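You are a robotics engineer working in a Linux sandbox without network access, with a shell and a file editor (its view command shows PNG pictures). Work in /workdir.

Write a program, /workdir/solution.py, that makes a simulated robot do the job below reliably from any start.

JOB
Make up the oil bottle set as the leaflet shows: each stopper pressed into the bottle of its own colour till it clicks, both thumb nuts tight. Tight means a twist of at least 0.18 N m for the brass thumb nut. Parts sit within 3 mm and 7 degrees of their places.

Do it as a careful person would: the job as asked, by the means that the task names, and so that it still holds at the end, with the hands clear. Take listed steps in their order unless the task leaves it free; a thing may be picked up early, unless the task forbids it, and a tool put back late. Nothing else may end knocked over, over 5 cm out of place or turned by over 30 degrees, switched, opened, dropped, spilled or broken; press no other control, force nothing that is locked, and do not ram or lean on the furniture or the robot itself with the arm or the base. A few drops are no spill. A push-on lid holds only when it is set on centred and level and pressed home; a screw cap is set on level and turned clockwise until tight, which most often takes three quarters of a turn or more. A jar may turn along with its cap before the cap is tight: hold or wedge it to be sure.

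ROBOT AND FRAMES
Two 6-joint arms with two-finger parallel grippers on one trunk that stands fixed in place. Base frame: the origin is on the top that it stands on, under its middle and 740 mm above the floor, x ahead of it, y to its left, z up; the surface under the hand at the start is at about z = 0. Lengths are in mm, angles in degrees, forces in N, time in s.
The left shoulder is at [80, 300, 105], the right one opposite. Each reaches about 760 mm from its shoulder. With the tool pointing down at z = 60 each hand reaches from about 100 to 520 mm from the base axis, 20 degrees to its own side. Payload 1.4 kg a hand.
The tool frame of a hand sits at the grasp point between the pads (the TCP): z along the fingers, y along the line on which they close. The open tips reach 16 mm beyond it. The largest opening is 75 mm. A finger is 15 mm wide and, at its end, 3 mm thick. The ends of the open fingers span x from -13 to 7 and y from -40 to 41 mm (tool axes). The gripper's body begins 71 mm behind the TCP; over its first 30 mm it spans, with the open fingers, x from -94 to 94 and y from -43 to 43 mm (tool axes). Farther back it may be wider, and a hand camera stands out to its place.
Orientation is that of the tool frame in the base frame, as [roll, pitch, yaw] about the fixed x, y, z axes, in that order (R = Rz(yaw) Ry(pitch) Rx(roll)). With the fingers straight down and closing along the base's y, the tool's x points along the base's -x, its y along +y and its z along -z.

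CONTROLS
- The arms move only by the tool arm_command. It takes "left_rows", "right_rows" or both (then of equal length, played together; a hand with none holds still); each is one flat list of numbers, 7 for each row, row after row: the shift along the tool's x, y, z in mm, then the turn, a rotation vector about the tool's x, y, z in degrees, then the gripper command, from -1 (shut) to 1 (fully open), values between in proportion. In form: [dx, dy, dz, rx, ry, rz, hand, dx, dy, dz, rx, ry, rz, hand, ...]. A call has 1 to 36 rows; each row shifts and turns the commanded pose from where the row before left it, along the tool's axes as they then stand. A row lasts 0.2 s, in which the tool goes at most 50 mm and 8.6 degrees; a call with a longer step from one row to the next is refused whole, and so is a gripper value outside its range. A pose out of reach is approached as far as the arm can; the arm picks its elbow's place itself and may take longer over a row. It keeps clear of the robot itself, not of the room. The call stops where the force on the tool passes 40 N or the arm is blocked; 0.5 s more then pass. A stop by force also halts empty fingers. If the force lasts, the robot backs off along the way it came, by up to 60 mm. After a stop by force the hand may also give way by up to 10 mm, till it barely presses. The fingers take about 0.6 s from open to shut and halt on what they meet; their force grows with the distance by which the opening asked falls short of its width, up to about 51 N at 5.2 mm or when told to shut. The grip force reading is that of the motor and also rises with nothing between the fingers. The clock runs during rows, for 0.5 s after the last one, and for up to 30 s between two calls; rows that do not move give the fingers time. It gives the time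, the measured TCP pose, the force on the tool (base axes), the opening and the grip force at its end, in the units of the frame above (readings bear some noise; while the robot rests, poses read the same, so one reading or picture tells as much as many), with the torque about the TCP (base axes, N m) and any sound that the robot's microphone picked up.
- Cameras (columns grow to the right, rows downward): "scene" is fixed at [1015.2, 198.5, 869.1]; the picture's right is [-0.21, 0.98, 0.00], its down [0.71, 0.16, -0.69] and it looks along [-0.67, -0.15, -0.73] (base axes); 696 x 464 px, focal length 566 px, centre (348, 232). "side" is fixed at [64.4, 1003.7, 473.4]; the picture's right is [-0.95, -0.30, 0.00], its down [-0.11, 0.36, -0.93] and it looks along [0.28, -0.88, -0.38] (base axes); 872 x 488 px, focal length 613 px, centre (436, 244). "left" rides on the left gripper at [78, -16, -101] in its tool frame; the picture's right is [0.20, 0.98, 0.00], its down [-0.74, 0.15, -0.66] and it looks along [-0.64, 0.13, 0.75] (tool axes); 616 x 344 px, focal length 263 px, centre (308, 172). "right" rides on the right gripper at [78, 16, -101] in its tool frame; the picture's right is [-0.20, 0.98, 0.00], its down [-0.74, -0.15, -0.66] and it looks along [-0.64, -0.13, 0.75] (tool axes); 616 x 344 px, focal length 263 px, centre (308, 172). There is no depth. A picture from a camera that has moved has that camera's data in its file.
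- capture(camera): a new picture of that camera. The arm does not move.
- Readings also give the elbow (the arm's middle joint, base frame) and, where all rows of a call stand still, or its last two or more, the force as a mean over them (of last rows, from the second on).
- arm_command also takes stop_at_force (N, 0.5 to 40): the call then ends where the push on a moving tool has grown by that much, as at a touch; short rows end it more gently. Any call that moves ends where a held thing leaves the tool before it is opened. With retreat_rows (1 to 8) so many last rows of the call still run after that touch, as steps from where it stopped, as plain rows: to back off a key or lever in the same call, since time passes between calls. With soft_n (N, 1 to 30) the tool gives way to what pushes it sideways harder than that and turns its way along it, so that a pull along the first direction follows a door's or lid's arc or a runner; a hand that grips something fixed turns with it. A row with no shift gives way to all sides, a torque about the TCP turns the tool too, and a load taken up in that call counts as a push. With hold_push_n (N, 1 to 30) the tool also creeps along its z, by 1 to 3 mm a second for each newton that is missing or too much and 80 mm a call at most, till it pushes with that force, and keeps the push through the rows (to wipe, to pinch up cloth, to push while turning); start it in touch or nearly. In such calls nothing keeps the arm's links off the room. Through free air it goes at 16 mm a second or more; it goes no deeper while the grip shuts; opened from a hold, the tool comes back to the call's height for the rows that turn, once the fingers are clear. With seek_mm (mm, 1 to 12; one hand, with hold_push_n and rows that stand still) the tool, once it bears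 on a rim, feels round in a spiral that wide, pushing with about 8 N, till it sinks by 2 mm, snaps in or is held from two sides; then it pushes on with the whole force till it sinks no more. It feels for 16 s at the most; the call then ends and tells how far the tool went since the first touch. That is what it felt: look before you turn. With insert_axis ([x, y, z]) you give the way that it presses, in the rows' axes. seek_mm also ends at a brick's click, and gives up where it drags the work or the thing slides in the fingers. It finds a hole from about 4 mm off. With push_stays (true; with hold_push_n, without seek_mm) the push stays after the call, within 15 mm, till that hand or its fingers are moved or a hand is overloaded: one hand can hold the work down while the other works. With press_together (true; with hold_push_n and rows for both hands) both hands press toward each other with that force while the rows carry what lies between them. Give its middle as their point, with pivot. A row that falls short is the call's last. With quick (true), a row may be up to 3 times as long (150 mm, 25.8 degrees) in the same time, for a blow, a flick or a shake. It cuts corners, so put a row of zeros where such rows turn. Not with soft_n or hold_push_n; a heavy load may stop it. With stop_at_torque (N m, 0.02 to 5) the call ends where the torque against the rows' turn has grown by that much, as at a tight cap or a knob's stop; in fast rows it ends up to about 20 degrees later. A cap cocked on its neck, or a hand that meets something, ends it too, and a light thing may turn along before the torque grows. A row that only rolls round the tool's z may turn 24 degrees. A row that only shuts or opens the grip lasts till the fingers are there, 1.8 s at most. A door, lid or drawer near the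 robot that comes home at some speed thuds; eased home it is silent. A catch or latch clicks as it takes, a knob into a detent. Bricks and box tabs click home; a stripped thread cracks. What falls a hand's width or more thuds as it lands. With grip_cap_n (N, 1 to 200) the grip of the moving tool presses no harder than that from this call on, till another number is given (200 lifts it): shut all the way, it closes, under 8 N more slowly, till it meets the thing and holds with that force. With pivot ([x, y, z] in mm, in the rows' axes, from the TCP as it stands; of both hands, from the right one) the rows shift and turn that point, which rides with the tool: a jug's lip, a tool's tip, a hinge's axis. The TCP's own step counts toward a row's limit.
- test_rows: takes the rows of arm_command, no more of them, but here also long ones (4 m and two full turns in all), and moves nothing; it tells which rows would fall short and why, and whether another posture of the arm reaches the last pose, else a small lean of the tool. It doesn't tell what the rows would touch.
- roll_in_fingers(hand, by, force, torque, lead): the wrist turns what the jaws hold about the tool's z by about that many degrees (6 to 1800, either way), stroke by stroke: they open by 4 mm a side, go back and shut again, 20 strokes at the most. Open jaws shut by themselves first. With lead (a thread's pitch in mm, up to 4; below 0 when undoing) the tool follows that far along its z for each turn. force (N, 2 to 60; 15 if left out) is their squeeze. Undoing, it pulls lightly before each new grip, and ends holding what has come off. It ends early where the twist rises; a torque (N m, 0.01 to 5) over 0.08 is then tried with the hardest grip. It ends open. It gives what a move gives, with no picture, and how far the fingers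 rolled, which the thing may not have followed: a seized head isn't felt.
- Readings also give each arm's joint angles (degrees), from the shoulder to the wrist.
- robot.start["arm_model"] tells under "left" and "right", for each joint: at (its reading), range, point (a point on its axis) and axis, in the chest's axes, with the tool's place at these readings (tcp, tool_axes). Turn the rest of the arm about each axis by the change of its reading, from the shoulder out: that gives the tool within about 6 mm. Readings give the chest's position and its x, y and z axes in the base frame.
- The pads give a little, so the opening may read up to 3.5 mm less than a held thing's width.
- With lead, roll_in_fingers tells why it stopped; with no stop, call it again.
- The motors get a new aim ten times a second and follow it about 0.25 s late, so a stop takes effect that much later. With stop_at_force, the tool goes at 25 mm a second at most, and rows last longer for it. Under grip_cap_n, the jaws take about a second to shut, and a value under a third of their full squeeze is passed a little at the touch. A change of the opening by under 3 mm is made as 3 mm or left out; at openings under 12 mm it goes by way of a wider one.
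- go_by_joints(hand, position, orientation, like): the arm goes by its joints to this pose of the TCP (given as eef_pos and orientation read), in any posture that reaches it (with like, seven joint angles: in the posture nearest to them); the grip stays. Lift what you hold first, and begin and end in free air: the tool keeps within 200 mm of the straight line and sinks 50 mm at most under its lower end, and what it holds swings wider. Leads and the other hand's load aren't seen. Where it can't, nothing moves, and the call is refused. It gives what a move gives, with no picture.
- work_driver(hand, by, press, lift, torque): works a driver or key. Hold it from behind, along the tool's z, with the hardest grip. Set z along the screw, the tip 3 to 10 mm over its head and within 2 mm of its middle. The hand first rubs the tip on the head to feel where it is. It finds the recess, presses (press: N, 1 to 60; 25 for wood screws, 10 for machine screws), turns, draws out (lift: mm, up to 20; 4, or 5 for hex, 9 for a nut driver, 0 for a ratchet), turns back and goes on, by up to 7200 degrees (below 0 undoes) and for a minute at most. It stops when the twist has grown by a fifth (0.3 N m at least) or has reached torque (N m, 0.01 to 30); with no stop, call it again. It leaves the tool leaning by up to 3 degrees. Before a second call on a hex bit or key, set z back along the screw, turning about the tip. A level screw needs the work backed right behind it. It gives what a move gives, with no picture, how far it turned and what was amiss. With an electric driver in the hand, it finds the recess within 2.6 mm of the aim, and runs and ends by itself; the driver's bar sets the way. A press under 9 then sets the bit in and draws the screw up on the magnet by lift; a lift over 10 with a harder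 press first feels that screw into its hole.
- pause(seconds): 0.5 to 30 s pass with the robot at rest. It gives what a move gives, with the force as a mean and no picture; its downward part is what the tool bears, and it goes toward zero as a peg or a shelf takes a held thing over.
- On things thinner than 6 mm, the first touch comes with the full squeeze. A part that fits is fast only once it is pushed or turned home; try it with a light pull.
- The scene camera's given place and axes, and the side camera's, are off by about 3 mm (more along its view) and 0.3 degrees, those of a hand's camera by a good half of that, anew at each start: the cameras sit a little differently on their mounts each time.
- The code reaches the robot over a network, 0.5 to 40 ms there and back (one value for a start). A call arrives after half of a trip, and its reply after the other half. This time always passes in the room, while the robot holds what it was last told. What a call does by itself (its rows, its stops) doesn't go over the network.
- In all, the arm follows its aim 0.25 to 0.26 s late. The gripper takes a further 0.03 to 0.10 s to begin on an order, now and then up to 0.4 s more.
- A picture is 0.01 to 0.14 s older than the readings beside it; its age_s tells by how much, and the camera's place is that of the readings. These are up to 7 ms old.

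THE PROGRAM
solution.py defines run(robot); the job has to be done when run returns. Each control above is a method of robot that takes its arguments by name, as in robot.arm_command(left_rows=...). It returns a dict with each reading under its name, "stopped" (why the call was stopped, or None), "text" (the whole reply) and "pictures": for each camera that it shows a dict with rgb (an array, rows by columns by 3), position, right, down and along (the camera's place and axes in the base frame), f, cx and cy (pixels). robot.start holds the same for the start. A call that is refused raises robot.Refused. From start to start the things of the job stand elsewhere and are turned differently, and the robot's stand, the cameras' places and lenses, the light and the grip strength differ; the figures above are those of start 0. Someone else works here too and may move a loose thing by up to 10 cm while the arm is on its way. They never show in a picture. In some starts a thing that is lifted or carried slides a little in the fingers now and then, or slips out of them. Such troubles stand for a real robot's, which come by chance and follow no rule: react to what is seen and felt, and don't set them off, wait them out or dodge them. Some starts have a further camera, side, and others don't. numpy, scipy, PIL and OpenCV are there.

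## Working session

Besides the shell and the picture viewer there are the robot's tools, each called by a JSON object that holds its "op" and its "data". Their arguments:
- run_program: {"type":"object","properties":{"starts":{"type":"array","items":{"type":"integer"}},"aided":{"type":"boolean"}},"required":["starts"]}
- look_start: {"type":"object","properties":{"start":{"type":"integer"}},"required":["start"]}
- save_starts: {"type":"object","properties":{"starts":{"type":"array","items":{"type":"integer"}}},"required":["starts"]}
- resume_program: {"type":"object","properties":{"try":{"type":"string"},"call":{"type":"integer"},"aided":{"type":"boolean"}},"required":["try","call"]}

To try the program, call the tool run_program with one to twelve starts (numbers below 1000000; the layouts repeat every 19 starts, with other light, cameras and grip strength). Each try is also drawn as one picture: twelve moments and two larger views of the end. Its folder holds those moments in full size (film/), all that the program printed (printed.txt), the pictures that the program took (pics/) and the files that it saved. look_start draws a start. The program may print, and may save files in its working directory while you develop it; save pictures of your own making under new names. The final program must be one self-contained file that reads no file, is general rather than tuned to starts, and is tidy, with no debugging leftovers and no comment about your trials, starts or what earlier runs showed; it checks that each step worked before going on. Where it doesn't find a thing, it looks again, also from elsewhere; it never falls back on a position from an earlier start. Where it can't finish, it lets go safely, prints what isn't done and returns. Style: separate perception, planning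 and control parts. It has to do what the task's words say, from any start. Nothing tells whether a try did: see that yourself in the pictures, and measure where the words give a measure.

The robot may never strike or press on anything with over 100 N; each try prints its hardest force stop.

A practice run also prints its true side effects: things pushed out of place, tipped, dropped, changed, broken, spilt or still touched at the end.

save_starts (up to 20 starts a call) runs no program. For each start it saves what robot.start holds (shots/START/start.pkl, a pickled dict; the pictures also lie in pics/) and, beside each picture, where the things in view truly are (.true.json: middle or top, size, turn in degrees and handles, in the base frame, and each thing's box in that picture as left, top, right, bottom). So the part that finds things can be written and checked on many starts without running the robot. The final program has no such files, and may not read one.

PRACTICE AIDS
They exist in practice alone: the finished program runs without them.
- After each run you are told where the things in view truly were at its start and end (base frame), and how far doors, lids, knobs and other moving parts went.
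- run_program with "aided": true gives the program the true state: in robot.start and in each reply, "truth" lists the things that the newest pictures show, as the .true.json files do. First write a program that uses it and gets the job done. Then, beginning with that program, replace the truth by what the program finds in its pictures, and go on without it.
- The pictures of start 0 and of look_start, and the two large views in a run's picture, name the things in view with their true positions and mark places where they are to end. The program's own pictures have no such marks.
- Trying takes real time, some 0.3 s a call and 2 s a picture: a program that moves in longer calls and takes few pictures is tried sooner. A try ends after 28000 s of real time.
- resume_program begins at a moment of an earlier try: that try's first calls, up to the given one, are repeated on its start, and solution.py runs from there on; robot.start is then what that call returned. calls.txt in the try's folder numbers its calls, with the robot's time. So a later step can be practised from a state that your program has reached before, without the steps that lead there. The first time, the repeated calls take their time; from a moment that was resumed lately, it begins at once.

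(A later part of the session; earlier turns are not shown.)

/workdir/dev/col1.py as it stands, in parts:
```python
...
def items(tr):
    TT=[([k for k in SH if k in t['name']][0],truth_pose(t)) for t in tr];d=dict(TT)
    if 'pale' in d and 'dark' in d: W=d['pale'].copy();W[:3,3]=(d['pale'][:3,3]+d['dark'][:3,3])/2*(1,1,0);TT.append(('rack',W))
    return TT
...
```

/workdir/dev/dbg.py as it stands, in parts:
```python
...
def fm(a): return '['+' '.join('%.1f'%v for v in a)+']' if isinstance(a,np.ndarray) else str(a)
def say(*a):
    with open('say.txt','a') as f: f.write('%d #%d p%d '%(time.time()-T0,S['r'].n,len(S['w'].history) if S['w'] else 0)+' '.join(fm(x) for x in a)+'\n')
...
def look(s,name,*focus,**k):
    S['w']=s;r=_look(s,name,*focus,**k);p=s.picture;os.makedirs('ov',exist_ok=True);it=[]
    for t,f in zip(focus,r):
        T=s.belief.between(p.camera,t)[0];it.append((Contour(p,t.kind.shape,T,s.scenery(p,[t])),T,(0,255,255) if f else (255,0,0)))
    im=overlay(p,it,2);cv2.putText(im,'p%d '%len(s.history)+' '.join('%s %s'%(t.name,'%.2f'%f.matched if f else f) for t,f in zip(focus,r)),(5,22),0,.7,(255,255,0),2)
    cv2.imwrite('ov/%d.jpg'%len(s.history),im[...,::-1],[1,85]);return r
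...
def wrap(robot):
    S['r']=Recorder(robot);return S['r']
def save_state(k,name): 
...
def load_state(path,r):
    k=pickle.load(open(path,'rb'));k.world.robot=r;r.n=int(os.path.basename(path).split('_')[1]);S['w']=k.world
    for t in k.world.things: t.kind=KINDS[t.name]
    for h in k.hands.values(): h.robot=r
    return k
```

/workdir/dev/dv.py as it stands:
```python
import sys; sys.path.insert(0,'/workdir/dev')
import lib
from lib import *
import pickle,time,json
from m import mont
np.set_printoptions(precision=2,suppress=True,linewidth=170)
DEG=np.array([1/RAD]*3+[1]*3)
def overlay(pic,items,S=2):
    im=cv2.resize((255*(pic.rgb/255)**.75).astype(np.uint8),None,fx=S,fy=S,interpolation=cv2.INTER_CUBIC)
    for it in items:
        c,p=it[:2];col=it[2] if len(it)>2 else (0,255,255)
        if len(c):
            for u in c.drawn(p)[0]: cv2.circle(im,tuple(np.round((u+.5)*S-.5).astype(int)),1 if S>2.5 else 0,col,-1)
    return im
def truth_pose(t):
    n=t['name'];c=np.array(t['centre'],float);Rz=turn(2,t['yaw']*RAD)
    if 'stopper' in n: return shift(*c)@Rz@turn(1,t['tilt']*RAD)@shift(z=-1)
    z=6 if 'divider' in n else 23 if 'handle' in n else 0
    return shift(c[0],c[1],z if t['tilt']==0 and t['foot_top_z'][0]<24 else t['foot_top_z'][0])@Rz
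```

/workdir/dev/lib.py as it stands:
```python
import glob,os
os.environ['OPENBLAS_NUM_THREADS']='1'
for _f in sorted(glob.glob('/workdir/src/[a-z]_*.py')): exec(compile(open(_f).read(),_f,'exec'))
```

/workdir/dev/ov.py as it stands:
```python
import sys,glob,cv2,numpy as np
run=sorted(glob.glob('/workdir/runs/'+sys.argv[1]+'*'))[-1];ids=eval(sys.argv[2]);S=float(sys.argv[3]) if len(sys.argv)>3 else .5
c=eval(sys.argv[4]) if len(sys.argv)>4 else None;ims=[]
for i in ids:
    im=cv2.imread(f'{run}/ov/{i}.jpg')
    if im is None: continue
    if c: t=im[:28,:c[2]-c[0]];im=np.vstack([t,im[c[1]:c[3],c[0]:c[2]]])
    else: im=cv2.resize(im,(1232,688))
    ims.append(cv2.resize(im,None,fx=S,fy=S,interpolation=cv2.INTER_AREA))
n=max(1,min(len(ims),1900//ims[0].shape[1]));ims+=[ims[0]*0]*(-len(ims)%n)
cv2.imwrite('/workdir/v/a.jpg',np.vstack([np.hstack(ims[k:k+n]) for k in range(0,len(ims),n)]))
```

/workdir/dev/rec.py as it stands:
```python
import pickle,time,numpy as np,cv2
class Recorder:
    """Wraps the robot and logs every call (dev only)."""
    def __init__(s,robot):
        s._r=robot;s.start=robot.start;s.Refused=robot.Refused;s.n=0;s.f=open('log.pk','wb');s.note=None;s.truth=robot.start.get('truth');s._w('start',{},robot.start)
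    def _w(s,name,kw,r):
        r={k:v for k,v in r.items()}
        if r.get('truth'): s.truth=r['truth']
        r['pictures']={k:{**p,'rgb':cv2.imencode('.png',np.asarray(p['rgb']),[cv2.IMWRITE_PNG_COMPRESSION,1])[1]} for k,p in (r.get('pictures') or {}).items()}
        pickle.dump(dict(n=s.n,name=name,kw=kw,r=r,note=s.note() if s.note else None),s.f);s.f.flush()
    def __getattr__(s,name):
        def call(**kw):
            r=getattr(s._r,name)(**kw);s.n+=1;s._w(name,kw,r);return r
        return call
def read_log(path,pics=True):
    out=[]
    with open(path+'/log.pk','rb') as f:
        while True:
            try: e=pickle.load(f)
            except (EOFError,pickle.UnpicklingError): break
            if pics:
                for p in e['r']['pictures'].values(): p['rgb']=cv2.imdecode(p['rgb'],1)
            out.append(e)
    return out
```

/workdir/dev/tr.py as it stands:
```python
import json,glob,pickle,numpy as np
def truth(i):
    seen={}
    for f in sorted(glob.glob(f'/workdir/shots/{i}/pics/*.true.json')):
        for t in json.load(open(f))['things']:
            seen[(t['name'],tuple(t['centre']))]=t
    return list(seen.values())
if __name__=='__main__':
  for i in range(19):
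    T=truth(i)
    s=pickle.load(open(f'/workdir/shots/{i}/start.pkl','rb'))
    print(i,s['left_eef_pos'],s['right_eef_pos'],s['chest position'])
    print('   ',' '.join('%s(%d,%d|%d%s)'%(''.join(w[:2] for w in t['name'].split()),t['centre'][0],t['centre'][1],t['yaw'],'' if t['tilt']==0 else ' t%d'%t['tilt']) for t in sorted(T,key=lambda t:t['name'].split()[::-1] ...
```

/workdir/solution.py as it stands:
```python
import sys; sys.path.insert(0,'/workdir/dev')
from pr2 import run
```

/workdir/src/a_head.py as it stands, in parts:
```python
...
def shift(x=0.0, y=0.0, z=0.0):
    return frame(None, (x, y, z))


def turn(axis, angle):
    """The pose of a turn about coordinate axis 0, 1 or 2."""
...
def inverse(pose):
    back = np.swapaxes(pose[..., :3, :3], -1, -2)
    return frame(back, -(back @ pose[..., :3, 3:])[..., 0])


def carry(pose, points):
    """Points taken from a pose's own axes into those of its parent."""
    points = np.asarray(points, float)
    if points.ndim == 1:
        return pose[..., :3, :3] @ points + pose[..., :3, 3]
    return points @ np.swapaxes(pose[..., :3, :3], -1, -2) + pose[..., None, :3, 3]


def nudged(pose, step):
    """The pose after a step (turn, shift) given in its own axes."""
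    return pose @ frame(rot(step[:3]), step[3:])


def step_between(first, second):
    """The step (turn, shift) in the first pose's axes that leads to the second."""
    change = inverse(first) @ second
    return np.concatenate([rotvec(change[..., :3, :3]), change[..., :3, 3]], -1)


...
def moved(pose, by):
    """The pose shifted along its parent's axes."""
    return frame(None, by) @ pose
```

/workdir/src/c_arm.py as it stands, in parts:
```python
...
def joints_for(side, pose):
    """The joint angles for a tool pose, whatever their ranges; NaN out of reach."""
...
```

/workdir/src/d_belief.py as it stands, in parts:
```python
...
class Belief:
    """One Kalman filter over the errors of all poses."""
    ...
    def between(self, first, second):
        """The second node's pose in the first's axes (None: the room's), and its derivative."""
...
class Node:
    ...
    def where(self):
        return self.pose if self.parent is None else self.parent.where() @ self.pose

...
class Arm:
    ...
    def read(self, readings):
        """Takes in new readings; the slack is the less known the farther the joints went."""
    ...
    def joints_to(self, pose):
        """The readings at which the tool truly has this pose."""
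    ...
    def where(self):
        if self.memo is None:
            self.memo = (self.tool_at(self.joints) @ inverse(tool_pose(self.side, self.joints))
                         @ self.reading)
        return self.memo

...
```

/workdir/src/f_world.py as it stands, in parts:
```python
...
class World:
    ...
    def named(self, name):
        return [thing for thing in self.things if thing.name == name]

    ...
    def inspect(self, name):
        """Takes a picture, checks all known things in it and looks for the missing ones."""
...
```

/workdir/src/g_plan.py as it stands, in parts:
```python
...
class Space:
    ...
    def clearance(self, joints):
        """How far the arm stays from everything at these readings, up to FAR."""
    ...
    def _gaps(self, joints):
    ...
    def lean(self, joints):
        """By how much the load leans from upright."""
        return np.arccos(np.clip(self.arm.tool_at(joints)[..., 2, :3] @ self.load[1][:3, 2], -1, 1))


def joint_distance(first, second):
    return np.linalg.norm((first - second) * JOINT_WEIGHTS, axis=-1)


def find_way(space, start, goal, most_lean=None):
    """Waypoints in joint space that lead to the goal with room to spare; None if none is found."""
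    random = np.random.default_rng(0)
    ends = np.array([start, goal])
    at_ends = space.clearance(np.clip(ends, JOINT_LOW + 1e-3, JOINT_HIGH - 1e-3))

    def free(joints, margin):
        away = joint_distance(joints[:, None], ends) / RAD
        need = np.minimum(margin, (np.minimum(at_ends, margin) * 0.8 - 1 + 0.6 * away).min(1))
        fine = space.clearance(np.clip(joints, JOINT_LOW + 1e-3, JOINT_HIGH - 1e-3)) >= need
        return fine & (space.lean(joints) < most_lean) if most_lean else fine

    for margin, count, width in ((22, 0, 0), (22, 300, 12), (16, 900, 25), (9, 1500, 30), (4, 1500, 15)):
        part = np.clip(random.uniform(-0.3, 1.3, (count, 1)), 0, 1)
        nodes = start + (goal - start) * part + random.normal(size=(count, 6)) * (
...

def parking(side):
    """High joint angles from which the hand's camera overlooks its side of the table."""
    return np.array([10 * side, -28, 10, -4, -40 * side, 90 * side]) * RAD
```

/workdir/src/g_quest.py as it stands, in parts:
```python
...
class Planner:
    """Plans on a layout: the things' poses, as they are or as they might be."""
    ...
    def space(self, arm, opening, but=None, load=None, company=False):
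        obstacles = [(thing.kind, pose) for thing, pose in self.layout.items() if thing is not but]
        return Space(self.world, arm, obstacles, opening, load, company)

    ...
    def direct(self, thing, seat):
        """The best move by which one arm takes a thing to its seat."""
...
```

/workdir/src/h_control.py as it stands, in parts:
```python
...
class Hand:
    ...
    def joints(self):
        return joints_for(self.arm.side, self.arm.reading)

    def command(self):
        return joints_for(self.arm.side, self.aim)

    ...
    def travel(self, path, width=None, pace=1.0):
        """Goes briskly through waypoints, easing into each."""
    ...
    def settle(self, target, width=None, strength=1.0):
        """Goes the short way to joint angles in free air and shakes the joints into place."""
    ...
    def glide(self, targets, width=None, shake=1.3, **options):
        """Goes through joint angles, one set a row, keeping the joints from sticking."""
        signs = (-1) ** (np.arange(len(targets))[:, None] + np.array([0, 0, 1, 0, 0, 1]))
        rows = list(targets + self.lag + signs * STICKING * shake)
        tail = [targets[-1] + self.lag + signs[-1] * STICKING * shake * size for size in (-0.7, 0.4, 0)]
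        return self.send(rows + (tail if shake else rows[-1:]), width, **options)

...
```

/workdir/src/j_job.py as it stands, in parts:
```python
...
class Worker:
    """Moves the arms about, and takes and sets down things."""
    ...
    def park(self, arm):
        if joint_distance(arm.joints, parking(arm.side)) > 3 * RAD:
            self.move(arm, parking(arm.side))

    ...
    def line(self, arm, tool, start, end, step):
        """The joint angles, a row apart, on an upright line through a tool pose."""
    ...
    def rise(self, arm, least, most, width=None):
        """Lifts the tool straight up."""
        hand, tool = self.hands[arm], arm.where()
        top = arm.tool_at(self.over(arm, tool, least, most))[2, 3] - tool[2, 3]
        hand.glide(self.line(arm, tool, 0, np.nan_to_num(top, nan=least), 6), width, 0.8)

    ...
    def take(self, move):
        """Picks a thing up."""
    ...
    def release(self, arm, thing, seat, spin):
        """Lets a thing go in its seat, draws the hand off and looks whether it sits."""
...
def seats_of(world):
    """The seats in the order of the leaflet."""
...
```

{"op": "run_program", "data": {"starts": [11]}}

```text
start 11: the program crashed; ended at 79 s after 40 calls; force stops 0; side effects: os thin is still touched; picture: runs/012_start11/film.png
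truly, at the start (base frame, mm): oak caddy middle [239.0, 10.0, 105.0], turned 80.0 degrees; pale divider middle [279.0, 232.0, 34.0], turned -76.0 degrees; dark divider middle [325.0, 244.0, 34.0], turned -76.0 degrees; oak handle middle [491.0, 310.0, 29.0], turned -85.0 degrees; green oil bottle middle [237.0, -351.0, 64.0], turned -1.0 degrees; cork drip collar middle [320.0, -333.0, 6.0], turned 170.0 degrees; black oil bottle middle [376.0, -156.0, 64.0], turned 148.0 degrees; cork drip collar middle [575.0, -209.0, 6.0], turned 136.0 degrees; white oil bottle middle [394.0, -250.0, 64.0], turned -87.0 degrees; cork drip collar middle [505.0, -426.0, 6.0], turned 26.0 degrees; blue oil bottle middle [577.0, -126.0, 64.0], turned 54.0 degrees; cork drip collar middle [286.0, -227.0, 6.0], turned 158.0 degrees; brass thumb nut middle [401.0, 487.0, 8.0], turned 8.0 degrees; brass thumb nut middle [175.0, 269.0, 8.0], turned -36.0 degrees; green stopper middle [191.0, 154.0, 13.0], turned 103.0 degrees; black stopper middle [452.0, 133.0, 14.0], turned 147.0 degrees
truly, at the end (base frame, mm): oak caddy middle [239.0, 10.0, 105.0], turned 80.0 degrees; pale divider middle [239.0, 10.0, 38.0], turned -100.0 degrees; dark divider middle [324.0, 245.0, 71.0], turned -76.0 degrees; oak handle middle [491.0, 310.0, 29.0], turned -85.0 degrees; green oil bottle middle [237.0, -351.0, 64.0], turned -1.0 degrees; cork drip collar middle [320.0, -333.0, 6.0], turned 170.0 degrees; black oil bottle middle [376.0, -156.0, 64.0], turned 148.0 degrees; cork drip collar middle [575.0, -209.0, 6.0], turned 136.0 degrees; white oil bottle middle [394.0, -250.0, 64.0], turned -87.0 degrees; cork drip collar middle [505.0, -426.0, 6.0], turned 26.0 degrees; blue oil bottle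 middle [577.0, -126.0, 64.0], turned 54.0 degrees; cork drip collar middle [286.0, -227.0, 6.0], turned 158.0 degrees; brass thumb nut middle [401.0, 487.0, 8.0], turned 8.0 degrees; brass thumb nut middle [175.0, 269.0, 8.0], turned -36.0 degrees; green stopper middle [191.0, 154.0, 13.0], turned 103.0 degrees; black stopper middle [452.0, 133.0, 14.0], turned 147.0 degrees
Traceback (most recent call last):
  File "/workdir/dev/pr2.py", line 13, in run
    k.take(m);sp=k.seat(m.arm,m.thing,seat);k.release(m.arm,m.thing,seat,sp)
                 ~~~~~~^^^^^^^^^^^^^^^^^^^^
  File "/workdir/src/j_job.py", line 136, in seat
    self.go(arm, self.over(arm, tool(), seat.lift, seat.lift + 18))
    ~~~~~~~^^^^^^^^^^^^^^^^^^^^^^^^^^^^^^^^^^^^^^^^^^^^^^^^^^^^^^^^
  File "/workdir/src/j_job.py", line 30, in go
    self.move(arm, goal, width)
    ~~~~~~~~~^^^^^^^^^^^^^^^^^^
  File "/workdir/src/j_job.py", line 43, in move
    raise Setback("no free way for the %s arm" % arm.name)
lib.Setback: no free way for the left arm
```

```bash
cd /workdir && cat $(ls -d runs/* | tail -1)/say.txt
```

```text
13 #6 p4 ['collar']
13 #6 p4 pale divider left 7.9 [0.0 0.0 0.0 -33.0 0.0 56.0]
23 #15 p8 gripped pale divider opening 5.1 off [-0.1 0.1 -0.0 -1.0 -0.4 -1.0]
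37 #21 p11    miss [-0.1 0.1 -0.1 0.2 -0.8 25.0]
41 #23 p12    miss [-0.0 -0.4 -0.2 2.0 0.4 14.2]
41 #23 p12   gate 22 height 14.2 force [-0.1 -0.8 -0.4]
43 #25 p13    miss [0.0 -0.5 -0.1 2.0 0.5 -1.0]
43 #25 p13   down -1.0 force [-0.9 -0.5 -0.6]
46 #28 p14 released pale divider None [0.0 0.0 0.0 0.0 0.0 0.0]
46 #28 p14 dark divider left 1.4 [0.0 -10.0 0.0 30.0 0.0 55.7]
57 #38 p18 gripped dark divider opening 3.1 off [-0.2 0.1 0.0 -0.3 -1.5 -0.4]
```

```bash
cd /workdir && python3 dev/ov.py 012 "[5,7,11,13,14,19]" .5
```

```text
(no output)
```

View /workdir/v/a.jpg

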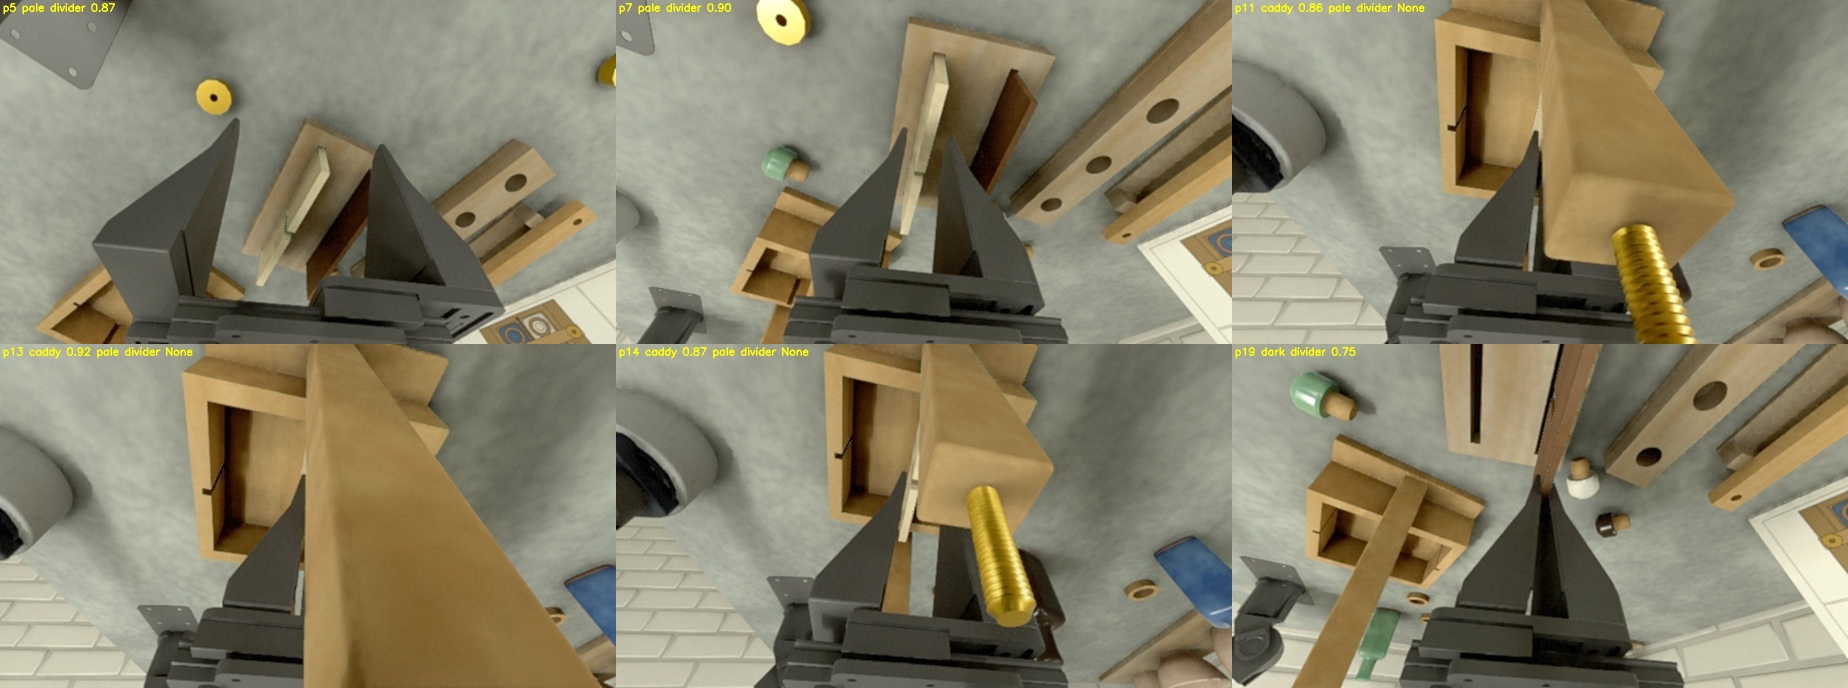

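```bash
cd /workdir && python3 - <<'E'
p='src/g_plan.py';s=open(p).read()
s=s.replace('''    at_ends = space.clearance(np.clip(ends, JOINT_LOW + 1e-3, JOINT_HIGH - 1e-3))
''','''    at_ends = space.clearance(np.clip(ends, JOINT_LOW + 1e-3, JOINT_HIGH - 1e-3))
    at_ends = np.minimum(at_ends - 1, at_ends * 0.8)
''').replace("(np.minimum(at_ends, margin) * 0.8 - 1 + 0.6 * away)","(at_ends + 0.6 * away)")
open(p,'w').write(s)
E
cat > dev/pr2.py <<'E'
from dbg import *
import traceback
exec(open('/workdir/dev/cfg.py').read())
def run(robot):
    robot=wrap(robot)
    if STATE: k=load_state(STATE,robot);w=k.world;first=int(STATE.split('_')[-1][:-4])
    else:
        k=Worker(robot);w=k.world;first=0
        for h in k.hands.values():
            q=h.joints();q[1]-=25*RAD;h.travel([q,parking(h.arm.side)])
        for c in ['scene','side','left','right']:
            if c in w.cameras: w.inspect(c)
    say([t.name for t in w.things if not t.found])
    for i,seat in list(enumerate(seats_of(w)))[first:LAST]:
        save_state(k,str(i))
        if i==6:
            for a in k.hands: k.park(a)
            for c in ['scene','side','left','right']:
                if c in w.cameras: w.inspect(c)
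        ms=[Planner(w).direct(t,seat) for t in w.named(seat.name) if t.found and (t.parent is None or t.parent.name in('rack','rest'))]
        if not ms: continue
        m=min(ms,key=lambda m:m.cost)
        say('==',i,seat.name,m.arm.name,'%.1f'%m.cost,step_between(np.eye(4),m.hold@inverse(POINTING_DOWN))*DEG)
        if not np.isfinite(m.cost): continue
        try: k.take(m);sp=k.seat(m.arm,m.thing,seat);k.release(m.arm,m.thing,seat,sp)
        except Setback as e: say('SETBACK',e);break
E
echo "STATE=None;LAST=10" > dev/cfg.py
```

```text
(no output)
```

{"op": "run_program", "data": {"starts": [11]}}

```text
start 11: the program ran to its end; ended at 98 s after 54 calls; force stops 0; side effects: os thin is still touched; picture: runs/013_start11/film.png
truly, at the start (base frame, mm): oak caddy middle [239.0, 10.0, 105.0], turned 80.0 degrees; pale divider middle [279.0, 232.0, 34.0], turned -76.0 degrees; dark divider middle [325.0, 244.0, 34.0], turned -76.0 degrees; oak handle middle [491.0, 310.0, 29.0], turned -85.0 degrees; green oil bottle middle [237.0, -351.0, 64.0], turned -1.0 degrees; cork drip collar middle [320.0, -333.0, 6.0], turned 170.0 degrees; black oil bottle middle [376.0, -156.0, 64.0], turned 148.0 degrees; cork drip collar middle [575.0, -209.0, 6.0], turned 136.0 degrees; white oil bottle middle [394.0, -250.0, 64.0], turned -87.0 degrees; cork drip collar middle [505.0, -426.0, 6.0], turned 26.0 degrees; blue oil bottle middle [577.0, -126.0, 64.0], turned 54.0 degrees; cork drip collar middle [286.0, -227.0, 6.0], turned 158.0 degrees; brass thumb nut middle [401.0, 487.0, 8.0], turned 8.0 degrees; brass thumb nut middle [175.0, 269.0, 8.0], turned -36.0 degrees; green stopper middle [191.0, 154.0, 13.0], turned 103.0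 degrees; black stopper middle [452.0, 133.0, 14.0], turned 147.0 degrees
truly, at the end (base frame, mm): oak caddy middle [239.0, 10.0, 105.0], turned 80.0 degrees; pale divider middle [239.0, 9.0, 38.0], turned -100.0 degrees; dark divider middle [324.0, 244.0, 72.0], turned -76.0 degrees; oak handle middle [491.0, 310.0, 29.0], turned -85.0 degrees; green oil bottle middle [237.0, -351.0, 64.0], turned -1.0 degrees; cork drip collar middle [320.0, -333.0, 6.0], turned 170.0 degrees; black oil bottle middle [376.0, -156.0, 64.0], turned 148.0 degrees; cork drip collar middle [575.0, -209.0, 6.0], turned 136.0 degrees; white oil bottle middle [394.0, -250.0, 64.0], turned -87.0 degrees; cork drip collar middle [505.0, -426.0, 6.0], turned 26.0 degrees; blue oil bottle middle [577.0, -126.0, 64.0], turned 54.0 degrees; cork drip collar middle [286.0, -227.0, 6.0], turned 158.0 degrees; brass thumb nut middle [401.0, 487.0, 8.0], turned 8.0 degrees; brass thumb nut middle [175.0, 269.0, 8.0], turned -36.0 degrees; green stopper middle [191.0, 154.0, 13.0], turned 103.0 degrees; black stopper middle [452.0, 133.0, 14.0], turned 147.0 degrees
```

```bash
cd /workdir && cat $(ls -d runs/* | tail -1)/say.txt
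```

```text
14 #6 p4 ['collar']
14 #6 p4 == 0 pale divider left 7.9 [0.0 0.0 0.0 -33.0 0.0 56.0]
25 #16 p8 gripped pale divider opening 5.1 off [-0.0 -0.1 -0.0 0.3 -0.6 0.2]
39 #22 p11    miss [-0.1 -0.6 -0.3 3.0 -1.8 28.2]
42 #24 p12    miss [-0.3 -0.8 -0.1 2.5 -2.0 28.2]
45 #26 p13    miss [0.2 0.7 0.3 -3.6 1.8 23.2]
48 #28 p14    miss [0.9 -0.0 0.0 -0.8 0.8 20.3]
48 #28 p14   gate 22 height 20.3 force [-0.3 -0.2 3.8]
52 #31 p15    miss [-0.0 0.5 -0.1 -1.1 -0.2 24.3]
55 #33 p16    miss [0.0 0.3 0.0 -0.9 1.2 23.8]
57 #35 p17    miss [0.2 -0.0 -0.1 -0.0 0.0 26.9]
61 #37 p18    miss [0.0 -0.6 -0.1 2.9 -0.1 13.9]
61 #37 p18   gate 22 height 13.9 force [-0.5 0.5 0.3]
64 #39 p19    miss [0.0 -0.6 -0.2 2.8 -0.1 -2.1]
64 #39 p19   down -2.1 force [-0.4 -0.8 -0.1]
66 #42 p20 released pale divider 0.78 [-0.0 -0.1 0.0 -0.2 0.6 -0.0]
66 #42 p20 == 1 dark divider left 1.5 [0.0 -10.0 0.0 30.0 0.0 55.7]
78 #52 p24 gripped dark divider opening 3.1 off [-0.1 0.3 0.0 -0.8 0.2 -0.4]
85 #54 p25 SETBACK no free way for the left arm
```

```bash
cd /workdir && cat > dev/rp.py <<'E'
from dbg import *
from rec import read_log
import glob,dbg
class Fake:
    Refused=Exception
    def __init__(s,L,n): s.L=L;s.i=n;s.start=L[0]['r'];s.n=n
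    def __getattr__(s,name):
        def call(**kw):
            s.i+=1;s.n+=1;e=s.L[s.i];assert e['name']==name,(e['name'],name,s.i);r=dict(e['r'])
            r['pictures']={k:{**p,'rgb':cv2.imdecode(p['rgb'],1)} for k,p in r['pictures'].items()};return r
        return call
def rundir(run): return sorted(glob.glob('/workdir/runs/'+run+'*'))[-1]
def restore(run,step):
    d=rundir(run);L=read_log(d,False);p=glob.glob(f'{d}/state_*_{step}.pkl')[0];n=int(os.path.basename(p).split('_')[1])
    i=[j for j,e in enumerate(L) if e['n']==n];F=Fake(L,i[-1] if i else 0);S['r']=F;k=load_state(p,F)
    os.makedirs('/tmp/rp',exist_ok=True);os.chdir('/tmp/rp');lib.say=lambda *a:print('#%d p%d'%(F.n,len(k.world.history)),*[fm(x) for x in a]);return k
def aims(run):
    L=read_log(rundir(run),False);W={h:Arm(Belief(),h,L[0]['r']) for h in SIDES};A={h:W[h].reading.copy() for h in SIDES};out=[]
    for e in L[1:]:
        if e['name']!='arm_command': continue
        for h in SIDES:
            if h+'_rows' in e['kw']:
                Q=[]
                for r in np.reshape(e['kw'][h+'_rows'],(-1,7)): A[h]=nudged(A[h],np.r_[r[3:6]*RAD,r[:3]]);Q.append(joints_for(SIDES[h],A[h]))
                W[h].read(e['r']);out.append((e['n'],h,np.array(Q),joints_for(SIDES[h],W[h].reading),W[h].force,W[h].torque,e['r']))
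                if e['r']['stopped']: A[h]=W[h].reading.copy()
    return out
E
cat > /tmp/t.py <<'E'
import sys;sys.path.insert(0,'/workdir/dev')
from rp import *
for n,h,Q,q,F,M,r in aims('013'):
    if 10<n<42: print(n,len(Q),'cmd',(Q[-1]/RAD).round(1),'err',(q-Q[-1])/RAD,F)
k=restore('013',1);w=k.world;seat=seats_of(w)[1];m=Planner(w).direct(w[seat.name],seat);k.take(m)
def fw(space,a,b,l=None):
    print(a/RAD,b/RAD,space.clearance(np.array([a,b])),space.lean(np.array([a,b]))/RAD);g=space._gaps(np.array([a,b]));print(g.argmin(1),g.shape);sys.exit()
lib.find_way=fw
k.seat(m.arm,m.thing,seat)
E
python3 /tmp/t.py
```

```text
11 13 cmd [-17.8  -4.8  29.5 -21.6  -2.  -55.3] err [-0.1   0.   -0.06  0.19 -0.03  0.13] [-0.8 -0.4 -0.2]
13 9 cmd [-17.7  -3.7  33.6 -26.9  -2.  -55.4] err [-0.21 -0.26 -0.16  0.06  0.18  0.37] [ 0.1 -0.6  1. ]
15 7 cmd [-17.6  -3.6  33.5 -27.   -1.9 -55.5] err [ 0.01  0.15 -0.11  0.09  0.07  0.06] [-0.1  1.9  0. ]
16 4 cmd [-17.6  -3.6  33.5 -27.   -1.9 -55.5] err [-0.01  0.16 -0.12  0.08  0.07  0.08] [ 1.  -0.6  1.2]
17 10 cmd [-17.6  -5.2  25.4 -17.3  -1.9 -55.5] err [-0.23  0.31  0.28 -0.13  0.03  0.18] [2.7 0.  0.1]
19 31 cmd [-57.7  18.1  -5.6 -10.4  -1.6 -39.4] err [-0.05  0.13 -0.56  0.43  0.21 -0.25] [ 0.9  0.2 -0.2]
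21 13 cmd [-57.   17.7  -1.3 -14.   -1.8 -39.9] err [-0.16 -0.08 -0.35  0.15 -0.34 -0.04] [-0.1  0.5  2.3]
23 10 cmd [-56.9  17.9  -1.2 -14.   -1.5 -39.9] err [-0.02 -0.35 -0.36  0.22 -0.89 -0.09] [ 0.  -0.4  1.7]
25 10 cmd [-56.8  18.1  -1.2 -14.1  -1.1 -39.8] err [ 0.07 -0.06  0.15 -0.   -0.11  0.05] [-0.5  1.6 -0.9]
27 14 cmd [-57.   18.2   1.2 -16.8  -1.5 -39.9] err [-0.11 -0.85 -0.69  0.87  0.37  0.25] [-0.3 -0.2  3.8]
29 5 cmd [-56.9  18.1  -1.6 -13.9  -1.5 -39.9] err [-0.07  0.03  0.14 -0.01  0.15  0.12] [-1.4  0.9 -0.9]
30 10 cmd [-56.9  18.1  -1.5 -13.9  -1.5 -39.9] err [-0.04  0.11  0.01  0.2  -0.    0.  ] [-1.1  0.3 -0.1]
32 10 cmd [-56.8  18.   -1.6 -13.9  -1.6 -39.8] err [ 0.16  0.24  0.2  -0.08  0.03 -0.18] [-2.   1.3 -2.2]
34 10 cmd [-56.9  17.8  -1.7 -13.8  -1.7 -39.8] err [-0.09 -0.04  0.16 -0.01  0.1  -0.03] [ 0.5  0.5 -0.7]
36 14 cmd [-56.9  18.1   1.  -16.7  -1.9 -39.8] err [-0.13 -0.15  0.2  -0.44 -0.25 -0.02] [-0.5  0.5  0.3]
38 8 cmd [-57.   18.5   4.1 -20.3  -1.7 -39.7] err [-0.05 -0.1   0.09 -0.31 -0.35 -0.2 ] [-0.4 -0.8 -0.1]
40 4 cmd [-57.   18.5   4.1 -20.3  -1.7 -39.7] err [-0.1  -0.06  0.05 -0.23 -0.15  0.05] [0.6 0.2 0.8]
41 11 cmd [-57.   17.7  -5.5 -10.3  -1.9 -39.7] err [-0.05  0.27  0.2  -0.16 -0.1  -0.14] [ 0.1  0.1 -0.5]
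#52 p24 gripped dark divider opening 3.1 off [-0.1 0.3 0.0 -0.8 0.2 -0.4]
[-18.03   5.44  13.83 -22.05 -10.42 -54.56] [-50.55  21.25 -16.16 -10.71   4.2   43.04] [24.02 22.3 ] [0.25 0.  ]
[127 143] (2, 163)
```

```bash
cd /workdir && python3 - <<'E'
p='src/g_plan.py';s=open(p).read()
a=s.index('def find_way');b=s.index('def parking')
s=s[:a]+'''LIFTS = np.array([(0, -1, 0, 0, 0, 0), (0, 0, -1, 0, 0, 0), (0, -1, 0.7, 0, 0, 0),
                  (0, -0.4, -0.8, 1.2, 0, 0)])


def within_range(joints, room=0.1 * RAD):
    return np.clip(joints, JOINT_LOW + room, JOINT_HIGH - room)


def stations(start, goal, count, width):
    """Joint angles that a way might pass: some lifted off its ends, and some at random."""
    random = np.random.default_rng(count)
    lifts = np.vstack([LIFTS * size * RAD for size in (5, 11, 19, 30)])
    part = np.clip(random.uniform(-0.3, 1.3, (count, 1)), 0, 1)
    scatter = random.normal(size=(count, 6)) * random.uniform(0, width * RAD, (count, 1))
    scatter += LIFTS[random.integers(0, 4, count)] * random.uniform(0, 2 * width * RAD, (count, 1))
    return within_range(np.vstack([start + lifts, goal + lifts,
                                   start + (goal - start) * part + scatter]), 1.5 * RAD)


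def find_way(space, start, goal, most_lean=None):
    """Waypoints in joint space that lead to the goal with room to spare; None if none is found."""
    ends = np.array([start, goal])
    at_ends = space.clearance(within_range(ends))
    at_ends = np.minimum(at_ends - 1, at_ends * 0.8)

    def want(joints, margin):
        """How much room is lacking at each of these joint angles."""
        away = joint_distance(joints[:, None], ends) / RAD
        lack = np.minimum(margin, (at_ends + 0.6 * away).min(1)) - space.clearance(within_range(joints))
        return np.maximum(lack, (space.lean(joints) - most_lean) / RAD) if most_lean else lack

    for margin, count, width in ((22, 0, 0), (22, 200, 14), (15, 600, 25), (9, 900, 30), (4, 999, 15)):
        nodes = stations(start, goal, count, width)
        nodes = np.vstack([ends, nodes[want(nodes, margin + 4) < 0][:160]])
        lengths = joint_distance(nodes[:, None], nodes)
        costs, checked = lengths + 0.08, set()
        for _ in range(100):
            total, before = dijkstra(costs, indices=0, return_predecessors=True)
            if not np.isfinite(total[1]):
                break
            route = [1]
            while route[0] != 0:
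                route.insert(0, before[route[0]])
            for edge in sorted(set(zip(route[:-1], route[1:])) - checked):
                joints = np.linspace(*nodes[list(edge)], int(lengths[edge] / (1.5 * RAD)) + 3)
                lack = want(joints, margin)
                if lack.max() > 0:
                    away = joint_distance(nodes, joints[lack.argmax()])
                    costs += 0.15 * (away[:, None] + away < 1.02 * lengths)
                    costs[edge] = costs[edge[::-1]] = np.inf
                    break
                checked.add(edge)
            else:
                return nodes[route[1:]]
    return None


'''+s[b:]
open(p,'w').write(s)
E
cat > /tmp/t.py <<'E'
import sys;sys.path.insert(0,'/workdir/dev')
from rp import *
for n,h,Q,q,F,M,r in aims('013'):
    if 18<n<31: print(n,'err',(q-Q[-1])/RAD,F,M,r['text'].split('\n')[0][:100])
k=restore('013',1);w=k.world;seat=seats_of(w)[1];m=Planner(w).direct(w[seat.name],seat);k.take(m)
f0=lib.find_way
def fw(space,a,b,l=None):
    t=time.time();print(f0(space,a,b,l)/RAD,time.time()-t);sys.exit()
lib.find_way=fw
k.seat(m.arm,m.thing,seat)
E
python3 /tmp/t.py
cat > dev/pr3.py <<'E'
from dbg import *
def run(robot):
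    robot=wrap(robot);k=load_state('/workdir/runs/013_start11/state_6_0.pkl',robot);w=k.world;a=w.arms['left'];h=k.hands[a];c=w['caddy']
    def tool(x,y,z):
        T=c.where()@shift(82,0,209)@turn(2,np.pi)@POINTING_DOWN@turn(1,-12*RAD)@shift(-x,-y,-z);return T
    for i,(x,y,z) in enumerate(((49,-11,-114),(49,0,-114),(49,5,-114),(30,-8,-114),(66,-14,-100),(86,-18,-92),(66,0,-100))):
        q=a.joints_to(moved(tool(x,y,z),(0,0,22)))
        if i==0: k.go(a,q,10);w.look('left',c)
        h.settle(a.joints_to(moved(tool(x,y,z),(0,0,22))));w.look('left',c)
        r=h.glide(k.line(a,tool(x,y,z),22,-14,1.5),shake=0,stop_at_force=4.5);w.look('left',c)
        say((x,y,z),r['stopped'],carry(w.belief.between(a,c)[0],(82,0,209)),a.force)
        k.rise(a,10,12);h.lag[:]=0
E
sed -i 's/pr2/pr3/' solution.py
```

```text
19 err [-0.05  0.13 -0.56  0.43  0.21 -0.25] [ 0.9  0.2 -0.2] [ 0.01 -0.03  0.01] clock: 46.8
21 err [-0.16 -0.08 -0.35  0.15 -0.34 -0.04] [-0.1  0.5  2.3] [-0.12  0.06  0.02] clock: 50.0
23 err [-0.02 -0.35 -0.36  0.22 -0.89 -0.09] [ 0.  -0.4  1.7] [-0.1   0.05  0.  ] clock: 52.6
25 err [ 0.07 -0.06  0.15 -0.   -0.11  0.05] [-0.5  1.6 -0.9] [ 0.   -0.04  0.01] clock: 55.2
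27 err [-0.11 -0.85 -0.69  0.87  0.37  0.25] [-0.3 -0.2  3.8] [ 0.06 -0.01 -0.02] clock: 58.6
29 err [-0.07  0.03  0.14 -0.01  0.15  0.12] [-1.4  0.9 -0.9] [0.   0.   0.03] clock: 60.2
30 err [-0.04  0.11  0.01  0.2  -0.    0.  ] [-1.1  0.3 -0.1] [-0.01  0.03  0.  ] clock: 62.8
#52 p24 gripped dark divider opening 3.1 off [-0.1 0.3 0.0 -0.8 0.2 -0.4]
[[-18.03  -6.56 -10.17  -3.5  -10.42 -54.56]
 [-50.55  -8.75 -16.16 -10.71   4.2   43.04]
 [-50.55  21.25 -16.16 -10.71   4.2   43.04]] 0.2023487091064453
```

{"op": "resume_program", "data": {"try": "013_start11", "call": 6}}

```text
start 11: the program ran to its end; ended at 73 s after 38 calls; force stops 0; side effects: none; picture: runs/014_start11/film.png
truly, at the start (base frame, mm): oak caddy middle [239.0, 10.0, 105.0], turned 80.0 degrees; pale divider middle [279.0, 232.0, 34.0], turned -76.0 degrees; dark divider middle [325.0, 244.0, 34.0], turned -76.0 degrees; oak handle middle [491.0, 310.0, 29.0], turned -85.0 degrees; green oil bottle middle [237.0, -351.0, 64.0], turned -1.0 degrees; cork drip collar middle [320.0, -333.0, 6.0], turned 170.0 degrees; black oil bottle middle [376.0, -156.0, 64.0], turned 148.0 degrees; cork drip collar middle [575.0, -209.0, 6.0], turned 136.0 degrees; white oil bottle middle [394.0, -250.0, 64.0], turned -87.0 degrees; cork drip collar middle [505.0, -426.0, 6.0], turned 26.0 degrees; blue oil bottle middle [577.0, -126.0, 64.0], turned 54.0 degrees; cork drip collar middle [286.0, -227.0, 6.0], turned 158.0 degrees; brass thumb nut middle [401.0, 487.0, 8.0], turned 8.0 degrees; brass thumb nut middle [175.0, 269.0, 8.0], turned -36.0 degrees; green stopper middle [191.0, 154.0, 13.0], turned 103.0 degrees; black stopper middle [452.0, 133.0, 14.0], turned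 147.0 degrees
truly, at the end (base frame, mm): oak caddy middle [239.0, 10.0, 105.0], turned 80.0 degrees; pale divider middle [279.0, 232.0, 34.0], turned -76.0 degrees; dark divider middle [325.0, 244.0, 34.0], turned -76.0 degrees; oak handle middle [491.0, 310.0, 29.0], turned -85.0 degrees; green oil bottle middle [237.0, -351.0, 64.0], turned -1.0 degrees; cork drip collar middle [320.0, -333.0, 6.0], turned 170.0 degrees; black oil bottle middle [376.0, -156.0, 64.0], turned 148.0 degrees; cork drip collar middle [575.0, -209.0, 6.0], turned 136.0 degrees; white oil bottle middle [394.0, -250.0, 64.0], turned -87.0 degrees; cork drip collar middle [505.0, -426.0, 6.0], turned 26.0 degrees; blue oil bottle middle [577.0, -126.0, 64.0], turned 54.0 degrees; cork drip collar middle [286.0, -227.0, 6.0], turned 158.0 degrees; brass thumb nut middle [401.0, 487.0, 8.0], turned 8.0 degrees; brass thumb nut middle [175.0, 269.0, 8.0], turned -36.0 degrees; green stopper middle [191.0, 154.0, 13.0], turned 103.0 degrees; black stopper middle [452.0, 133.0, 14.0], turned 147.0 degrees
```

```bash
cd /workdir && cat $(ls -d runs/* | tail -1)/say.txt; head -8 runs/013*/calls.txt | cut -c1-150
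```

```text
15 #13 p7 (49, -11, -114) stopped in row 3 (left hand): the force on the tool changed by as much as was asked; the commanded pose now lies on the row's line, as far along as the tool got [53.2 -10.9 -92.3] [0.4 1.3 0.0]
19 #18 p9 (49, 0, -114) stopped in row 3 (left hand): the force on the tool changed by as much as was asked; the commanded pose now lies on the row's line, as far along as the tool got [53.8 0.1 -95.1] [-1.6 2.3 -1.4]
23 #23 p11 (49, 5, -114) stopped in row 7 (left hand): the force on the tool changed by as much as was asked; the commanded pose now lies on the row's line, as far along as the tool got [52.3 6.8 -98.2] [-0.1 -0.8 0.8]
27 #28 p13 (30, -8, -114) stopped in row 3 (left hand): the force on the tool changed by as much as was asked; the commanded pose now lies on the row's line, as far along as the tool got [33.6 -7.9 -95.0] [-0.7 1.0 -0.4]
31 #33 p15 (66, -14, -100) stopped in row 3 (left hand): the force on the tool changed by as much as was asked; the commanded pose now lies on the row's line, as far along as the tool got [71.4 -14.7 -80.3] [-0.1 -0.5 -0.4]
35 #38 p17 (86, -18, -92) stopped in row 5 (left hand): the force on the tool changed by as much as was asked; the commanded pose now lies on the row's line, as far along as the tool got [89.6 -17.9 -72.7] [-0.4 0.6 -0.9]
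40 #43 p19 (66, 0, -100) stopped in row 7 (left hand): the force on the tool changed by as much as was asked; the commanded pose now lies on the row's line, as far along as the tool got [69.6 -0.3 -85.7] [0.2 1.1 -0.5]
1 6.4 s arm_command
2 12.8 s arm_command
3 12.8 s capture
4 15.9 s capture
5 16.6 s capture
6 17.0 s capture
7 25.1 s arm_command
8 25.1 s capture
```

```bash
cd /workdir && cat > dev/pr3.py <<'E'
from dbg import *
def run(robot):
    robot=wrap(robot);k=load_state('/workdir/runs/013_start11/state_6_0.pkl',robot);w=k.world;a=w.arms['left'];h=k.hands[a];c=w['caddy']
    def tool(x,y,z):
        T=c.where()@shift(82,0,209)@turn(2,np.pi)@POINTING_DOWN@turn(1,-12*RAD)@shift(-x,-y,-z);return T
    for i,(x,y,z) in enumerate(((49,-11,-114),(49,2,-114),(86,-18,-92),(66,0,-104))):
        q=a.joints_to(moved(tool(x,y,z),(0,0,26)))
        if i==0: k.go(a,q,10);w.look('left',c)
        h.settle(a.joints_to(moved(tool(x,y,z),(0,0,26))));w.look('left',c);h.lag[:]=0
        for d in (19,12,5,-2,-9):
            r=h.glide(k.line(a,tool(x,y,z),d+7,d,2));w.look('left',c)
            say((x,y,z),d,carry(w.belief.between(a,c)[0],(82,0,209)),a.force,(h.joints()-h.command())/RAD)
        k.rise(a,15,20)
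E
```

```text
(no output)
```

{"op": "resume_program", "data": {"try": "013_start11", "call": 6}}

```text
start 11: the program ran to its end; ended at 91 s after 55 calls; force stops 0; side effects: none; picture: runs/015_start11/film.png
truly, at the start (base frame, mm): oak caddy middle [239.0, 10.0, 105.0], turned 80.0 degrees; pale divider middle [279.0, 232.0, 34.0], turned -76.0 degrees; dark divider middle [325.0, 244.0, 34.0], turned -76.0 degrees; oak handle middle [491.0, 310.0, 29.0], turned -85.0 degrees; green oil bottle middle [237.0, -351.0, 64.0], turned -1.0 degrees; cork drip collar middle [320.0, -333.0, 6.0], turned 170.0 degrees; black oil bottle middle [376.0, -156.0, 64.0], turned 148.0 degrees; cork drip collar middle [575.0, -209.0, 6.0], turned 136.0 degrees; white oil bottle middle [394.0, -250.0, 64.0], turned -87.0 degrees; cork drip collar middle [505.0, -426.0, 6.0], turned 26.0 degrees; blue oil bottle middle [577.0, -126.0, 64.0], turned 54.0 degrees; cork drip collar middle [286.0, -227.0, 6.0], turned 158.0 degrees; brass thumb nut middle [401.0, 487.0, 8.0], turned 8.0 degrees; brass thumb nut middle [175.0, 269.0, 8.0], turned -36.0 degrees; green stopper middle [191.0, 154.0, 13.0], turned 103.0 degrees; black stopper middle [452.0, 133.0, 14.0], turned 147.0 degrees
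truly, at the end (base frame, mm): oak caddy middle [239.0, 10.0, 105.0], turned 80.0 degrees; pale divider middle [279.0, 232.0, 34.0], turned -76.0 degrees; dark divider middle [325.0, 244.0, 34.0], turned -76.0 degrees; oak handle middle [491.0, 310.0, 29.0], turned -85.0 degrees; green oil bottle middle [237.0, -351.0, 64.0], turned -1.0 degrees; cork drip collar middle [320.0, -333.0, 6.0], turned 170.0 degrees; black oil bottle middle [376.0, -156.0, 64.0], turned 148.0 degrees; cork drip collar middle [575.0, -209.0, 6.0], turned 136.0 degrees; white oil bottle middle [394.0, -250.0, 64.0], turned -87.0 degrees; cork drip collar middle [505.0, -426.0, 6.0], turned 26.0 degrees; blue oil bottle middle [577.0, -126.0, 64.0], turned 54.0 degrees; cork drip collar middle [286.0, -227.0, 6.0], turned 158.0 degrees; brass thumb nut middle [401.0, 487.0, 8.0], turned 8.0 degrees; brass thumb nut middle [175.0, 269.0, 8.0], turned -36.0 degrees; green stopper middle [191.0, 154.0, 13.0], turned 103.0 degrees; black stopper middle [452.0, 133.0, 14.0], turned 147.0 degrees
```

```bash
cd /workdir && cat $(ls -d runs/* | tail -1)/say.txt
```

```text
8 #13 p7 (49, -11, -114) 19 [54.1 -11.2 -93.9] [-0.1 0.5 -0.1] [-0.1 0.1 -0.6 0.4 -0.1 -0.1]
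10 #15 p8 (49, -11, -114) 12 [52.5 -9.9 -102.9] [2.3 -2.8 1.0] [-0.2 0.1 -0.1 0.1 -0.1 0.0]
11 #17 p9 (49, -11, -114) 5 [52.3 -8.5 -106.0] [-1.9 2.7 0.6] [-0.1 -0.5 -0.4 -0.0 -0.1 0.1]
13 #19 p10 (49, -11, -114) -2 [51.4 -10.5 -109.1] [0.2 0.6 5.0] [-0.0 -1.1 -0.7 -0.1 -0.7 0.0]
15 #21 p11 (49, -11, -114) -9 [51.1 -9.8 -111.9] [-0.6 2.6 5.9] [-0.0 -1.7 -1.2 -0.1 -1.1 0.2]
19 #26 p13 (49, 2, -114) 19 [52.6 1.7 -95.4] [0.0 -0.2 1.0] [0.1 0.1 -0.1 0.1 0.1 -0.1]
21 #28 p14 (49, 2, -114) 12 [51.8 1.8 -102.7] [-1.6 0.5 -0.2] [0.0 0.2 -0.2 0.0 0.0 0.1]
22 #30 p15 (49, 2, -114) 5 [51.4 1.3 -107.0] [0.5 0.9 0.7] [-0.0 -0.0 -0.6 0.3 -0.0 -0.0]
24 #32 p16 (49, 2, -114) -2 [52.7 2.8 -112.2] [0.6 0.4 3.2] [-0.0 -0.9 -0.6 -0.1 -0.2 -0.0]
25 #34 p17 (49, 2, -114) -9 [47.6 2.8 -123.2] [-0.5 -0.6 0.5] [-0.0 0.0 0.0 -0.2 0.1 0.1]
31 #39 p19 (86, -18, -92) 19 [90.2 -17.0 -75.5] [1.4 0.2 -0.3] [-0.0 0.2 0.2 -0.1 -0.1 -0.1]
32 #41 p20 (86, -18, -92) 12 [89.2 -17.7 -78.6] [0.6 0.5 1.1] [0.0 -0.5 -0.1 -0.2 -0.2 -0.1]
34 #43 p21 (86, -18, -92) 5 [88.8 -17.5 -80.7] [-0.1 0.6 3.6] [-0.0 -1.0 -0.7 0.1 -0.2 -0.1]
35 #45 p22 (86, -18, -92) -2 [88.1 -17.5 -83.9] [0.3 0.5 5.1] [0.2 -1.4 -1.4 0.3 -0.8 -0.2]
37 #47 p23 (86, -18, -92) -9 [87.5 -17.5 -87.3] [-1.1 1.8 8.1] [0.2 -2.0 -1.8 0.4 -1.5 -0.2]
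42 #52 p25 (66, 0, -104) 19 [70.7 0.3 -85.3] [0.5 -0.3 0.2] [-0.1 0.2 -0.3 0.3 -0.1 -0.0]
43 #54 p26 (66, 0, -104) 12 [69.2 0.8 -91.9] [-0.5 0.1 0.6] [-0.1 -0.0 -0.0 0.1 0.0 0.2]
44 #56 p27 (66, 0, -104) 5 [67.1 -0.2 -97.3] [-1.2 -0.5 0.4] [0.1 -0.2 -0.2 0.1 -0.1 -0.1]
46 #58 p28 (66, 0, -104) -2 [67.1 0.3 -100.0] [-1.7 3.8 0.7] [-0.0 -0.7 -0.7 0.2 -0.2 -0.1]
48 #60 p29 (66, 0, -104) -9 [67.1 -0.0 -104.1] [-0.9 1.5 5.2] [0.0 -1.4 -1.1 -0.2 -0.8 -0.0]
```

```bash
cd /workdir && python3 dev/ov.py 015 "[7,20]" .75; python3 -c "
import sys;sys.path.insert(0,'dev')
from tr import truth
print([t for t in truth(11) if 'caddy' in t['name']])"
```

```text
[{'name': 'oak caddy', 'centre': [239.0, 10.0, 105.0], 'size': [188.0, 136.0, 209.0], 'yaw': 80.0, 'tilt': 0, 'foot_top_z': [0.0, 209.0], 'box': [515, 163, 620, 303]}]
```

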